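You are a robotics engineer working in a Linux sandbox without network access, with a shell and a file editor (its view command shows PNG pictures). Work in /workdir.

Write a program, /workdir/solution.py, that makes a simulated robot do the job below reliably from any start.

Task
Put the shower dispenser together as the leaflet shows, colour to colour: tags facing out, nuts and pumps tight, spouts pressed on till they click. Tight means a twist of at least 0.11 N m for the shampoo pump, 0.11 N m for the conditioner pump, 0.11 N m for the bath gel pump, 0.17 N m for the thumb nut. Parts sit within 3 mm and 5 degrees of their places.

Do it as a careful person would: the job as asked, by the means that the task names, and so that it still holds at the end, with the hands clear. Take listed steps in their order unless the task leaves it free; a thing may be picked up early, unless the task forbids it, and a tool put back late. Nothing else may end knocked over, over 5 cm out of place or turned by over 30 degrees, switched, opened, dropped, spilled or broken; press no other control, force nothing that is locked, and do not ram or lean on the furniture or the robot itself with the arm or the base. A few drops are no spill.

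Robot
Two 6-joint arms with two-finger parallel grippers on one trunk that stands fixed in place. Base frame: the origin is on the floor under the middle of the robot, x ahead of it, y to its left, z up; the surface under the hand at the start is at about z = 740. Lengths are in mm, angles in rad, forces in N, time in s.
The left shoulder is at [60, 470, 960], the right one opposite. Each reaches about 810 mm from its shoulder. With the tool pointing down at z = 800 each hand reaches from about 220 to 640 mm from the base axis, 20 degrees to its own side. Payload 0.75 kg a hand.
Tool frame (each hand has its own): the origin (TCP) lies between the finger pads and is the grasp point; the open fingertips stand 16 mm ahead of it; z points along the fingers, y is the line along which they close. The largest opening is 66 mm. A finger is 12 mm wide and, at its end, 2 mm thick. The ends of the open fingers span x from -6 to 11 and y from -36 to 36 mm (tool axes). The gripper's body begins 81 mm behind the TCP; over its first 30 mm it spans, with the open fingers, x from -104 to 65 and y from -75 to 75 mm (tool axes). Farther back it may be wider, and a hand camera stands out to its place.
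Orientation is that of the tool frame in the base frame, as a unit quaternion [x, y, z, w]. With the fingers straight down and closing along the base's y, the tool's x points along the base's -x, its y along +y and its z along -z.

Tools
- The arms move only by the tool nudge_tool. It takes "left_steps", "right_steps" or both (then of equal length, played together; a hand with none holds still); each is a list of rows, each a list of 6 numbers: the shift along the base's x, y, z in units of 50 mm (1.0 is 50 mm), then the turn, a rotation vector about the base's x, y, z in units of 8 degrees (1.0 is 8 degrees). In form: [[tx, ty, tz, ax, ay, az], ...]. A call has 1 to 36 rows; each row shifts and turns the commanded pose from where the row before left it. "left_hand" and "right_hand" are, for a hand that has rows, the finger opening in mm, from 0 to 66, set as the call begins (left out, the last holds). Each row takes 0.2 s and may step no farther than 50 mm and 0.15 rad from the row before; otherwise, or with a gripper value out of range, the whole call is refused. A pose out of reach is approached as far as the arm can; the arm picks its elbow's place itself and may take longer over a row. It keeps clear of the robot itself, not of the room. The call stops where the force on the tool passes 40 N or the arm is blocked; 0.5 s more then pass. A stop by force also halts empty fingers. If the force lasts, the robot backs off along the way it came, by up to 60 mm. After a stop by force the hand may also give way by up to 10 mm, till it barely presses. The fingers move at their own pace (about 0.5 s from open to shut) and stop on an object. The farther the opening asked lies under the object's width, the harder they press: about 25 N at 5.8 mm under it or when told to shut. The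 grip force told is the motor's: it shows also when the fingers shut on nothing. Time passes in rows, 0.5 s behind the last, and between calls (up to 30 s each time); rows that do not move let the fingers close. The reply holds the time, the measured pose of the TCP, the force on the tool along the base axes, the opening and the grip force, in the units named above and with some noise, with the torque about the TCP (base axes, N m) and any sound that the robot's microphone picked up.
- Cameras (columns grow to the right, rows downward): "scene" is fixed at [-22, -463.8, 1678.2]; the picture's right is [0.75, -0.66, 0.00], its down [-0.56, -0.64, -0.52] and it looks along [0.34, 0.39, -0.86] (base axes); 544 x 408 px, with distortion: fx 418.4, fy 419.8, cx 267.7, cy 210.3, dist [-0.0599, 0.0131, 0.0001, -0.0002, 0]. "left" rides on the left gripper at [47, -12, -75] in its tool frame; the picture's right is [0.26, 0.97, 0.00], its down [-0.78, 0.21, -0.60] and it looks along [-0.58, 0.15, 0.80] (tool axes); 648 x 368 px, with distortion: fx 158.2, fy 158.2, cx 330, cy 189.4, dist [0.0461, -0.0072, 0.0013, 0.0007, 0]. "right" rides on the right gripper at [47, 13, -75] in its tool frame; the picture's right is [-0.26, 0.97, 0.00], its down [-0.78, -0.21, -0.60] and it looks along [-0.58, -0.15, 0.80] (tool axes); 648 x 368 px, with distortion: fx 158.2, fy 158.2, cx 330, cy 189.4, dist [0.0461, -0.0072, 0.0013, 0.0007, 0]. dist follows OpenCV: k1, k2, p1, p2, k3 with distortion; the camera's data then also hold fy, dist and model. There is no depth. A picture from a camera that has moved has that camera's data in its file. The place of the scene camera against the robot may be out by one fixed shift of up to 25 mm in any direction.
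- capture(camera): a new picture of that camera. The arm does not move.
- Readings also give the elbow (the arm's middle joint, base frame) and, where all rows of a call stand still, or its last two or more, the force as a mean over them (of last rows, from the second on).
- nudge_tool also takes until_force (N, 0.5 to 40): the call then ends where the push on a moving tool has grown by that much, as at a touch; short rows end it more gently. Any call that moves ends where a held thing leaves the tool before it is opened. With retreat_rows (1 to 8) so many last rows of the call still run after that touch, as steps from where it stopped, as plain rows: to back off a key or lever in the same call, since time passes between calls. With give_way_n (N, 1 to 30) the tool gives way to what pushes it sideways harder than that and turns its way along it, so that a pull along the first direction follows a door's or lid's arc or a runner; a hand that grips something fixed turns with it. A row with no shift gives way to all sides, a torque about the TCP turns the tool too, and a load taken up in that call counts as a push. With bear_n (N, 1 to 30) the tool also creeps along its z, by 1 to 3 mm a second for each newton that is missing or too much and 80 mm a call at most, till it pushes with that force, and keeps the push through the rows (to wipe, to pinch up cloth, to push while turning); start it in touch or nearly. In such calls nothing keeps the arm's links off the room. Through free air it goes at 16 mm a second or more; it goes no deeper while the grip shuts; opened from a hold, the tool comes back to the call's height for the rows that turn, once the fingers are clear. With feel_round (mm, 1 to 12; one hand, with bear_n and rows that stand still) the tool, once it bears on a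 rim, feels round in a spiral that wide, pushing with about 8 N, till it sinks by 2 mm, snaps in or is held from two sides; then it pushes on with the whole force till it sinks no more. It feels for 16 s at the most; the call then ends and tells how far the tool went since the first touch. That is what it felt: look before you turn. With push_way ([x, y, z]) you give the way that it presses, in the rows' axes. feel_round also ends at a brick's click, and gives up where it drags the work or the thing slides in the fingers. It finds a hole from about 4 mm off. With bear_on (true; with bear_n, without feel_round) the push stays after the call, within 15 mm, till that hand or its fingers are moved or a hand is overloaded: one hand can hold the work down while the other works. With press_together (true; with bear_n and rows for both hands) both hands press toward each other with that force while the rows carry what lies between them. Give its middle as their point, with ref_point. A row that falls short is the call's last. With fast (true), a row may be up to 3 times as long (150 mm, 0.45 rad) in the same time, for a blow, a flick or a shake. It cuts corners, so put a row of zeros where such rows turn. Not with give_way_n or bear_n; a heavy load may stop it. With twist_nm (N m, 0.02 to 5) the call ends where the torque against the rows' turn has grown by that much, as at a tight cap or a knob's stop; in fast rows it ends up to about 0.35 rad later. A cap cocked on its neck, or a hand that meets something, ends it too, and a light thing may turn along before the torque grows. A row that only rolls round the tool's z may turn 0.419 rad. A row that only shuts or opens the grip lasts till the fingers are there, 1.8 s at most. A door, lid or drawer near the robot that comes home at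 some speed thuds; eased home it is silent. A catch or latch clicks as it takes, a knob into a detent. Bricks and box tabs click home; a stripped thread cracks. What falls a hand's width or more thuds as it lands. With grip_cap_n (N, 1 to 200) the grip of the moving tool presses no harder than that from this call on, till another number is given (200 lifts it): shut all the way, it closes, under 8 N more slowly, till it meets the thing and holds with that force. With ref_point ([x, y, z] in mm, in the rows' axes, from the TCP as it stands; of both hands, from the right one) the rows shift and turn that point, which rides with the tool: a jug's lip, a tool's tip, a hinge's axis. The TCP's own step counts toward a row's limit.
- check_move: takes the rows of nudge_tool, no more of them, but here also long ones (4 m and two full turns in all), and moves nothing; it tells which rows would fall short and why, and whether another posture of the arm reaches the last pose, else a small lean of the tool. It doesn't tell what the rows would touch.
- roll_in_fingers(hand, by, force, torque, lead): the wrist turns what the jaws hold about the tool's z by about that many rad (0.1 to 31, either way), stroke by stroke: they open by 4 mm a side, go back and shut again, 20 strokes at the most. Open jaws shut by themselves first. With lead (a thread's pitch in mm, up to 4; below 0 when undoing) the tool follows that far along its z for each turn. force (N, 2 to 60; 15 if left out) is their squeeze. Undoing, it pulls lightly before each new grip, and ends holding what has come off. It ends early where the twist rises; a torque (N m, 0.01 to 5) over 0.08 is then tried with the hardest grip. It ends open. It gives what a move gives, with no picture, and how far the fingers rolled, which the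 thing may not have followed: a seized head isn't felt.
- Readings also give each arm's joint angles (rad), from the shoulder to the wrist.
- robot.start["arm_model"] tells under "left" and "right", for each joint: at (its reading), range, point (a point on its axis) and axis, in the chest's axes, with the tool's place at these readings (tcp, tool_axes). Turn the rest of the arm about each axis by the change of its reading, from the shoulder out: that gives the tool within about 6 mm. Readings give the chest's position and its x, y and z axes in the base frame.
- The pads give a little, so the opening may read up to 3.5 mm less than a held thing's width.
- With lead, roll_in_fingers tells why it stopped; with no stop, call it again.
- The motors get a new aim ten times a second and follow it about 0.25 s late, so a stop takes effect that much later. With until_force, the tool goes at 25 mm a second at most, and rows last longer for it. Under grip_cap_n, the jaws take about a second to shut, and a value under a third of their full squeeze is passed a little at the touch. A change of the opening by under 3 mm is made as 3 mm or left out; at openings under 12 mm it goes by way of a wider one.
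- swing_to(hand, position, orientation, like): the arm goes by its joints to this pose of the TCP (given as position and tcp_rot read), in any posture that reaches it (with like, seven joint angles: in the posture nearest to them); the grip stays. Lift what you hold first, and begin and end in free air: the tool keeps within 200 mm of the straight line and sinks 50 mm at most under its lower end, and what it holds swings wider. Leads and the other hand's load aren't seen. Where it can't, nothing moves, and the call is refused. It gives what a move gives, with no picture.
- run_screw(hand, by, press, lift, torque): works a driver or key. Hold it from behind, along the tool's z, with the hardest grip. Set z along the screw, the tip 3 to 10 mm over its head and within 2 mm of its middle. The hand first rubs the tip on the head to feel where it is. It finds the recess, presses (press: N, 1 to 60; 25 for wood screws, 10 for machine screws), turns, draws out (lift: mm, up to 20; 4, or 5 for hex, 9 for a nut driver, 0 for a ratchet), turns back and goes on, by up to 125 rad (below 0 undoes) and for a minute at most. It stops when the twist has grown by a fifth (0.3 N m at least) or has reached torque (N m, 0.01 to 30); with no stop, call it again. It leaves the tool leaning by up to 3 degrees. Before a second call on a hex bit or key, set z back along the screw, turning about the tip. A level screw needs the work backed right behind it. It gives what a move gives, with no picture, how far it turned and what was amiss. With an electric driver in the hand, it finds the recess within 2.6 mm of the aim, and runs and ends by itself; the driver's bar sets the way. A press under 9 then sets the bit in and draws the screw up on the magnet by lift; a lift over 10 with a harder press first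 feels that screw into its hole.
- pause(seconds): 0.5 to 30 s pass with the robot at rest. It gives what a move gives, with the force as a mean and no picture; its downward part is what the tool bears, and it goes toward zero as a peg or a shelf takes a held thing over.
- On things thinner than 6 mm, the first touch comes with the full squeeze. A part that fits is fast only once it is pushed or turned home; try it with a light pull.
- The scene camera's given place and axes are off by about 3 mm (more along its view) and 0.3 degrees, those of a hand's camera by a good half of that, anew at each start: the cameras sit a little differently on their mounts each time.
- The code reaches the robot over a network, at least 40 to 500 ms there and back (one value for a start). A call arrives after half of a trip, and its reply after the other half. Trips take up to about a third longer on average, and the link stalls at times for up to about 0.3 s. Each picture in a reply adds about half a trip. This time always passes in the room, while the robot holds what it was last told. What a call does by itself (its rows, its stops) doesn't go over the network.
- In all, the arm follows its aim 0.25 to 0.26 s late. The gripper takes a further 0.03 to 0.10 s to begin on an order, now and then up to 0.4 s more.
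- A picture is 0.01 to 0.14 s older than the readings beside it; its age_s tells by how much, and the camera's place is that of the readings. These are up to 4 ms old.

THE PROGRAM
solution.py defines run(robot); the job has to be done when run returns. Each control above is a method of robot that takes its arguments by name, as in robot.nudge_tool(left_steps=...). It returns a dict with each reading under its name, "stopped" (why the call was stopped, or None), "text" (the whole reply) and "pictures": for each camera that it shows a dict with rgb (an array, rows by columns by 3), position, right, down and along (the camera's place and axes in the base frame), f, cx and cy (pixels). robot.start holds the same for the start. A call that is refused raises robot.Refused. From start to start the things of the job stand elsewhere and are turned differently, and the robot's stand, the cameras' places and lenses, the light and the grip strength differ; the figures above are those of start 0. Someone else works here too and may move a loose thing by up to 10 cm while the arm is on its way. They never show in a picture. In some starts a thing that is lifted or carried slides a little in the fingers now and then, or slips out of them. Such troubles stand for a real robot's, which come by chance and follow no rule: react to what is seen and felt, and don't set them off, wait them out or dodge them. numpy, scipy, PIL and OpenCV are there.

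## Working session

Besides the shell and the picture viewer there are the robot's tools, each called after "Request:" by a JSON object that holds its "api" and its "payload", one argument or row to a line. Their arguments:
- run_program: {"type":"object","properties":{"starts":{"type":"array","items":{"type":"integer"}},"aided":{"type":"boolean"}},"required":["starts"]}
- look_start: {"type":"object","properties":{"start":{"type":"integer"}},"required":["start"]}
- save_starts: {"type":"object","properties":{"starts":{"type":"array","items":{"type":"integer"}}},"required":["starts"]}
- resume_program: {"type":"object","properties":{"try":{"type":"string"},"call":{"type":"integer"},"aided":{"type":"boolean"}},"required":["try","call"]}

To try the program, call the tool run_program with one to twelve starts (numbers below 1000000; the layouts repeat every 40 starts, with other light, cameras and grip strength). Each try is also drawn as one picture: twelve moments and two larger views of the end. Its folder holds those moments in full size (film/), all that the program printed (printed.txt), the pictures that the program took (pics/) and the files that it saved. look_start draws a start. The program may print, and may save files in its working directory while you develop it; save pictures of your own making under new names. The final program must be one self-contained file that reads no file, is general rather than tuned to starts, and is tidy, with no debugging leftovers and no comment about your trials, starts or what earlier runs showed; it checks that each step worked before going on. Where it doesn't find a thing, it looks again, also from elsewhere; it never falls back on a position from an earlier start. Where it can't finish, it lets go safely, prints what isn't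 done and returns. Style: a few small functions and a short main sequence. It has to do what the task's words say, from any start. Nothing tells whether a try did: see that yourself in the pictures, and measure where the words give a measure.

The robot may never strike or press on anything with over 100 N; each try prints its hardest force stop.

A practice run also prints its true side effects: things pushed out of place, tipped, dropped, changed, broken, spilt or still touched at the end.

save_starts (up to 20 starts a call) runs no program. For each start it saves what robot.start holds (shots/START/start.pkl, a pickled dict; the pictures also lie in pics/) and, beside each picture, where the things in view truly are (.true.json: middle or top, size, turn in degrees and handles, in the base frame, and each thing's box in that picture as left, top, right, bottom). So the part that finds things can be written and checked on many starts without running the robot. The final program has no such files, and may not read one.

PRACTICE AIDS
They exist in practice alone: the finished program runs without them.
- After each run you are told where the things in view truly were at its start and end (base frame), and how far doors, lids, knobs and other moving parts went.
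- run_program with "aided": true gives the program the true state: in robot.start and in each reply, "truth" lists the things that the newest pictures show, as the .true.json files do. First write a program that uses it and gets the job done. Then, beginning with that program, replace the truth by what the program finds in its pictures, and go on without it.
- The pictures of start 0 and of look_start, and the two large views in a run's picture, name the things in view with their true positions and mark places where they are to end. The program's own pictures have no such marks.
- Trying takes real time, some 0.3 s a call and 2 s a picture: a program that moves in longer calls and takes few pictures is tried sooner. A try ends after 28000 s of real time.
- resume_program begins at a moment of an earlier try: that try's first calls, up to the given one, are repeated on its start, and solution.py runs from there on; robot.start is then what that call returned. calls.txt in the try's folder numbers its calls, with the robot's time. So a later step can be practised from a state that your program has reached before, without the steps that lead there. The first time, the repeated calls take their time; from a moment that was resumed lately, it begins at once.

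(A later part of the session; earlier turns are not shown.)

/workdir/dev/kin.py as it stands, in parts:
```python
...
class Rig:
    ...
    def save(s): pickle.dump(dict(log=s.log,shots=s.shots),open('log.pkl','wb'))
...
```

```bash
cd /workdir; ls runs | tail -15; ls runs/059_start283 | head; cat runs/059_start283/printed.txt | tail; cmp solution.py old/solution_v59.py && echo same; wc solution.py
```

```text
058_start275
058_start276
058_start277
059_start282
059_start283
059_start284
059_start286
059_start292
059_start295
059_start298
059_start303
059_start306
059_start311
059_start317
059_start319
calls.txt
film
film.png
pics
printed.txt
solution.py
Stopped: the lock plate is not to be seen. Not done: lock plate, thumb nut, thumb nut, shampoo pump, conditioner pump, bath gel pump, shampoo spout, conditioner spout, bath gel spout
same
  2445  15977 120191 solution.py
```

```bash
cd /workdir; for d in runs/059_*; do echo $d $(wc -l < $d/calls.txt) left:$(grep -c "left the tool" $d/calls.txt) force:$(grep -ci "stopped" $d/calls.txt) thud:$(grep -ci "thud" $d/calls.txt); done; head -5 runs/059_start283/calls.txt
```

```text
runs/059_start282 788 left:0 force:0 thud:0
runs/059_start283 757 left:0 force:0 thud:0
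runs/059_start284 779 left:0 force:0 thud:0
runs/059_start286 848 left:0 force:0 thud:0
runs/059_start292 847 left:0 force:0 thud:0
runs/059_start295 770 left:0 force:0 thud:0
runs/059_start298 892 left:0 force:0 thud:0
runs/059_start303 1429 left:0 force:0 thud:0
runs/059_start306 1050 left:0 force:0 thud:0
runs/059_start311 995 left:0 force:0 thud:0
runs/059_start317 763 left:0 force:0 thud:0
runs/059_start319 780 left:0 force:0 thud:0
1 4.5 s nudge_tool
2 6.8 s nudge_tool
3 6.9 s capture
4 12.6 s nudge_tool
5 12.7 s capture
```

View /workdir/runs/059_start283/film.png

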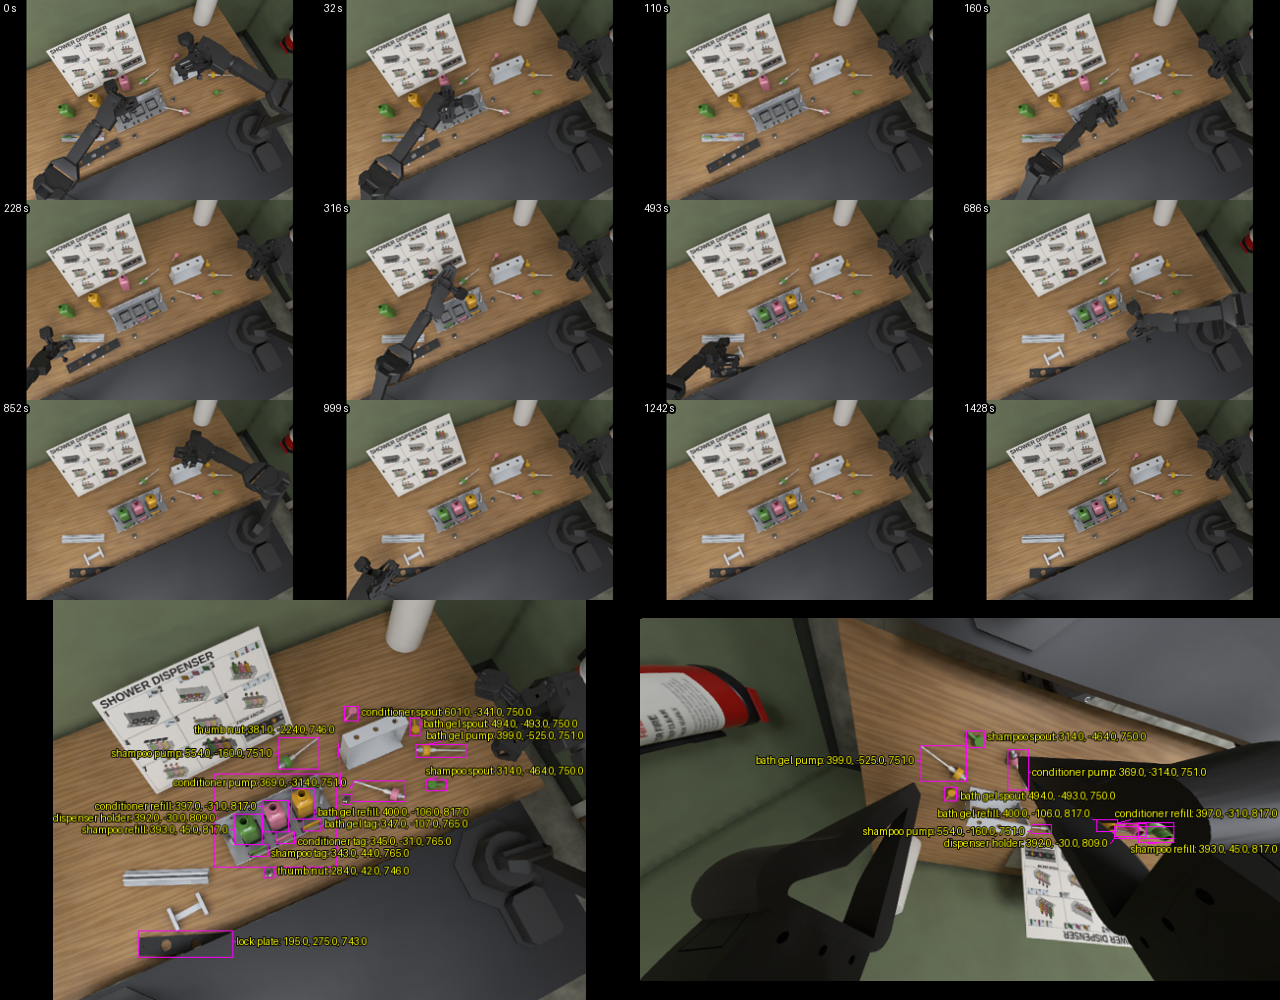

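```bash
cd /workdir; ls runs/059_start283/pics | grep png | tr '\n' ' '; echo; grep -n "^def \|^class \|^    def " src/g_job.py
```

```text
000_left.png 000_right.png 000_scene.png 004_scene.png 007_left.png 010_left.png 013_left.png 015_left.png 017_left.png 020_left.png 022_left.png 026_right.png 029_right.png 031_right.png 033_right.png 036_right.png 038_right.png 040_right.png 043_right.png 045_right.png 047_right.png 050_right.png 052_right.png 056_left.png 058_left.png 060_left.png 063_left.png 065_left.png 067_left.png 071_right.png 078_right.png 088_left.png 090_left.png 098_left.png 101_left.png 110_left.png 113_left.png 117_right.png 121_left.png 123_left.png 131_left.png 133_left.png 145_left.png 148_left.png 152_right.png 156_left.png 158_left.png 167_left.png 169_left.png 179_left.png 182_left.png 184_left.png 187_left.png 195_left.png 197_left.png 212_left.png 215_left.png 219_left.png 224_left.png 226_left.png 234_left.png 237_left.png 239_left.png 247_left.png 249_left.png 262_left.png 265_left.png 267_left.png 273_left.png 279_left.png 281_left.png 283_left.png 287_right.png 289_right.png 291_right.png 293_right.png 295_right.png 297_right.png 300_left.png 302_left.png 304_left.png 307_left.png 309_left.png 311_left.png 313_left.png 316_left.png 327_left.png 330_left.png 340_left.png 343_left.png 353_left.png 356_left.png 366_left.png 368_left.png 381_left.png 383_left.png 385_left.png 388_left.png 391_right.png 393_right.png 395_right.png 397_right.png 399_right.png 401_right.png 404_left.png 406_left.png 408_left.png 410_left.png 413_left.png 415_left.png 418_right.png 420_right.png 422_right.png 424_right.png 426_right.png 429_right.png 432_left.png 434_left.png 436_left.png 438_left.png 440_left.png 442_left.png 445_left.png 447_left.png 449_left.png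 451_left.png 454_right.png 456_right.png 458_right.png 460_right.png 462_right.png 464_right.png 468_left.png 470_left.png 472_left.png 474_left.png 476_left.png 478_left.png 481_right.png 483_right.png 485_right.png 487_right.png 489_right.png 492_right.png 495_left.png 497_left.png 499_left.png 501_left.png 503_left.png 505_left.png 508_right.png 510_right.png 513_right.png 515_right.png 517_right.png 519_right.png 522_left.png 524_left.png 526_left.png 528_left.png 530_left.png 532_left.png 536_left.png 539_left.png 541_left.png 544_right.png 546_right.png 548_right.png 550_right.png 552_right.png 554_right.png 557_left.png 559_left.png 561_left.png 563_left.png 565_left.png 567_left.png 571_right.png 573_right.png 575_right.png 577_right.png 579_right.png 581_right.png 584_left.png 586_left.png 588_left.png 590_left.png 593_left.png 595_left.png 598_right.png 600_right.png 602_right.png 604_right.png 606_right.png 608_right.png 611_left.png 613_left.png 615_left.png 617_left.png 619_left.png 622_left.png 626_left.png 628_left.png 630_left.png 633_right.png 635_right.png 637_right.png 639_right.png 641_right.png 643_right.png 646_left.png 648_left.png 650_left.png 652_left.png 654_left.png 656_left.png 660_right.png 662_right.png 664_right.png 666_right.png 668_right.png 670_right.png 673_left.png 675_left.png 677_left.png 679_left.png 681_left.png 683_left.png 687_right.png 689_right.png 691_right.png 693_right.png 695_right.png 697_right.png 700_left.png 702_left.png 704_left.png 706_left.png 708_left.png 710_left.png 714_left.png 716_left.png 718_left.png 722_right.png 724_right.png 726_right.png 728_right.png 730_right.png 732_right.png 735_left.png 737_left.png 739_left.png 741_left.png 743_left.png 745_left.png 748_right.png 750_right.png 752_right.png 754_right.png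 756_right.png 758_right.png 762_left.png 764_left.png 766_left.png 768_left.png 770_left.png 772_left.png 775_right.png 777_right.png 779_right.png 781_right.png 783_right.png 785_right.png 788_left.png 790_left.png 792_left.png 794_left.png 797_left.png 799_left.png 803_left.png 805_left.png 807_left.png 809_left.png 811_left.png 814_right.png 
9:def around(pose, reach):
14:def locate(bench, picture, thing):
32:def views_round(bench, spot):
40:def look_round(bench, thing, spot):
48:def watch_stand(bench, spot):
59:def search(bench, thing):
76:def ink(picture, pose, low, high):
85:def read_tag(bench, tag):
104:def study_grip(bench, arm, turned=0.07):
118:def tag_shown(tag, picture, frame, screens):
128:def seat_shown(bench, picture, part):
141:def check_seat(bench, part):
153:def spout_angle(bench, spout):
162:def tipped(degrees):
166:def tag_lean(bench, tag):
180:def above(hold):
184:def choose(bench, thing, plan):
198:def approach(bench, thing, plan):
222:def grasp(hold, flat=False):
236:def pick_up(bench, thing, hold):
246:def height_over(arm, tool):
250:def sink(arm, tool, floor, push=2):
260:def gauge(arm, tool, ledge):
279:def pass_ledge(arm, tool, ledge):
303:def press_home(bench, arm, goal):
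323:def release(arm):
331:def put_in(bench, arm, goal):
353:def put_down(bench, arm, spot):
363:def adjust(bench, part, change):
374:def point_spout(bench, spout):
383:def right_tags(bench):
392:def stroke(arm, axis, grip, first, last, part, slowly):
415:def screw_tight(bench, part):
442:def fetch(bench, part, plan):
451:def turn_over(bench, nut):
453:    def plan(room, holds):
463:def bring(bench, part):
465:    def goal():
484:def move_aside(bench, part, way=()):
486:    def plan(room, holds):
494:def drag(bench, thing, hold, way):
516:def pull_holder(bench, hold, way):
522:def blockers(bench, part):
538:def clear_away(bench, thing, part):
553:def lay_bare(bench, part):
564:def draw_near(bench, parts):
574:def make_room(bench):
587:def put_stand_back(bench):
599:def back_off(bench):
615:def recover(bench, part=None):
641:def persist(bench, work, *what, attempts=10):
655:def install(bench, part):
667:def next_part(bench, step):
669:    def urgency(part):
677:def assemble(bench):
692:def run(robot):
```

```bash
cd /workdir; python3 - <<'E'
from PIL import Image, ImageDraw
n=['273_left','279_left','281_left','283_left','300_left','302_left','311_left','313_left','316_left','327_left','330_left','340_left','343_left','353_left','356_left','366_left','368_left','381_left','383_left','385_left','388_left']
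W=Image.new('RGB',(648*3,368*7))
for i,k in enumerate(n):
    im=Image.open(f'runs/059_start283/pics/{k}.png').convert('RGB'); ImageDraw.Draw(im).text((5,5),k,fill='yellow'); W.paste(im,(648*(i%3),368*(i//3)))
W.save('/tmp/m283.png')
E
sed -n 245,365p runs/059_start283/calls.txt | tr '\n' ';'; sed -n 1,75p src/g_job.py
```

```text
245 397.9 s nudge_tool;246 398.0 s capture;247 403.0 s nudge_tool;248 403.1 s capture;249 409.2 s nudge_tool;250 412.5 s nudge_tool;251 412.6 s capture;252 414.4 s nudge_tool;253 414.5 s capture;254 416.2 s nudge_tool;255 416.4 s capture;256 419.0 s nudge_tool;257 419.1 s capture;258 421.1 s nudge_tool;259 421.2 s capture;260 422.9 s nudge_tool;261 423.1 s capture;262 424.7 s nudge_tool;263 428.2 s nudge_tool;264 428.3 s capture;265 430.1 s nudge_tool;266 430.2 s capture;267 432.0 s nudge_tool;268 432.1 s capture;269 434.8 s nudge_tool;270 434.9 s capture;271 436.9 s nudge_tool;272 437.0 s capture;273 438.8 s nudge_tool;274 438.9 s capture;275 451.4 s nudge_tool;276 451.4 s capture;277 463.6 s nudge_tool;278 463.7 s capture;279 465.4 s nudge_tool;280 466.6 s nudge_tool;281 467.7 s nudge_tool;282 468.7 s nudge_tool;283 469.9 s nudge_tool;284 471.1 s nudge_tool;285 472.1 s nudge_tool;286 473.3 s nudge_tool;287 475.3 s nudge_tool;288 482.1 s nudge_tool;289 482.2 s capture;290 492.8 s nudge_tool;291 492.9 s capture;292 494.8 s nudge_tool;293 496.0 s nudge_tool;294 497.0 s nudge_tool;295 498.2 s nudge_tool;296 499.4 s nudge_tool;297 500.3 s nudge_tool;298 501.5 s nudge_tool;299 503.6 s nudge_tool;300 511.1 s nudge_tool;301 511.2 s capture;302 523.7 s nudge_tool;303 523.8 s capture;304 526.0 s nudge_tool;305 527.2 s nudge_tool;306 528.2 s nudge_tool;307 529.4 s nudge_tool;308 530.6 s nudge_tool;309 531.6 s nudge_tool;310 532.8 s nudge_tool;311 534.8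 s nudge_tool;312 541.5 s nudge_tool;313 541.6 s capture;314 553.9 s nudge_tool;315 554.0 s capture;316 556.0 s nudge_tool;317 557.2 s nudge_tool;318 558.2 s nudge_tool;319 559.4 s nudge_tool;320 560.6 s nudge_tool;321 561.4 s nudge_tool;322 562.6 s nudge_tool;323 564.7 s nudge_tool;324 571.4 s nudge_tool;325 571.5 s capture;326 581.7 s nudge_tool;327 581.8 s capture;328 583.7 s nudge_tool;329 584.9 s nudge_tool;330 585.9 s nudge_tool;331 586.9 s nudge_tool;332 587.9 s nudge_tool;333 589.1 s nudge_tool;334 590.3 s nudge_tool;335 591.2 s nudge_tool;336 592.2 s nudge_tool;337 594.2 s nudge_tool;338 601.4 s nudge_tool;339 601.5 s capture;340 607.2 s nudge_tool;341 607.3 s capture;342 609.7 s nudge_tool;343 609.8 s capture;344 615.0 s nudge_tool;345 615.1 s capture;346 621.4 s nudge_tool;347 624.7 s nudge_tool;348 624.8 s capture;349 626.6 s nudge_tool;350 626.7 s capture;351 628.5 s nudge_tool;352 628.6 s capture;353 631.2 s nudge_tool;354 631.5 s capture;355 633.5 s nudge_tool;356 633.6 s capture;357 635.3 s nudge_tool;358 635.5 s capture;359 637.1 s nudge_tool;360 640.5 s nudge_tool;361 640.7 s capture;362 642.5 s nudge_tool;363 642.6 s capture;364 644.3 s nudge_tool;365 644.4 s capture;from f_bench import *  # DEV
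from notes import compare, checkpoint  # DEV

# ---------------------------------------------------------------- close looks

INK = 0.045


def around(pose, reach):
    x, y = pose[:2, 3]
    return x - reach, x + reach, y - reach, y + reach


def locate(bench, picture, thing):
    """Bring the pose of a loose thing up to date from a close picture; it becomes None if the thing is gone."""
    view, old = bench.view(picture, thing), thing.pose
    fit = fit_on_table([view], thing, old, 5)
    for gain, rest in [(0, shift(*-old[:2, 3], -TABLE) @ old)] + [(0.2, rest) for rest in thing.rests]:
        if fit.share < 0.75:
            found = Finder([picture], [inv(view[1])], around(old, 24)).scan(thing, rest, 3)
            fits = [fit_on_table([view], thing, grounded(thing, pose, bench.known()), 5) for _, pose in found]
            fit = max((other for other in fits if other.count > 24 and other.worth() > fit.worth() + gain), key=Fit.worth, default=fit)
    note('locate', thing.name, fit.share, fit.count, gap(old, fit.pose) / UNITS, compare(bench, thing, fit.pose))  # DEV
    distinct = thing.model.material[0] in BAY or thing.looks(old) is Nut.knurl
    if fit.share > (0.25 if distinct and norm(gap(old, fit.pose) * [1, 1, 1, 40, 40, 40]) < 3.5 else 0.5):
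        thing.last_seen, thing.pose = old, thing.turned_like(fit.pose, old)
    else:
        thing.lose()
        find_things(bench, [picture], [thing], around(old, 130))


def views_round(bench, spot):
    """Pictures of a spot on the table, from low down and from up to three sides."""
    arm = min(bench.arms, key=lambda arm: norm(spot[:3, 3] - SHOULDER[arm.side]))
    for way in bearing(arm, spot[:, 3]) + np.array([0, 0.8, -0.8]):
        eyes = apply(on_table(*spot[:2, 3], way), [(-115, 0, 175), (-60, 0, 175), (-90, 0, 245), (-40, 0, 245)])
        yield from look_from(bench, [place for eye in eyes for place in stances(arm, eye, way)])


def look_round(bench, thing, spot):
    """Look round a spot for a thing, for as long as it is missing."""
    views, pictures = views_round(bench, spot), []
    while thing.pose is None and (picture := next(views, None)):
        pictures.append(picture)
        find_things(bench, pictures, [thing] * (len(pictures) > 1), around(spot, 170))


def watch_stand(bench, spot):
    """The pump stand is light: see where it is now, if something has been disturbed at a spot near it."""
    stand, old = bench.stand, bench.stand.pose
    if old is not None and norm(gap(old, spot)[:2]) < 170:
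        pictures, stand.pose = list(views_round(bench, old)), None
        if len(pictures) > 1:
            find_things(bench, pictures, [stand], around(old, 80))
        stand.pose = old if stand.pose is None else stand.turned_like(stand.pose, old)
        note('stand', gap(old, stand.pose) / UNITS)  # DEV


def search(bench, thing):
    """Look for a thing round where it was last seen, then all over the table, then from lower down, then under the pumps."""
    if thing.last_seen is not None:
        look_round(bench, thing, thing.last_seen)
        if thing.pose is None:
            take_stock(bench)
    for x, y in product((300, 550), (-400, -150, 150, 400)):
        look_round(bench, thing, on_table(x, y, 0))
    for pump, spot in [(part, part.pose) for part in bench.loose_parts() if isinstance(part, Pump)]:
        if thing.pose is None and isinstance(thing, Nut):
            with suppress(OutOfReach):
                move_aside(bench, pump)
                look_round(bench, thing, spot)
    if thing.pose is None:
        raise Trouble(f"the {thing.name} is not to be seen")
```

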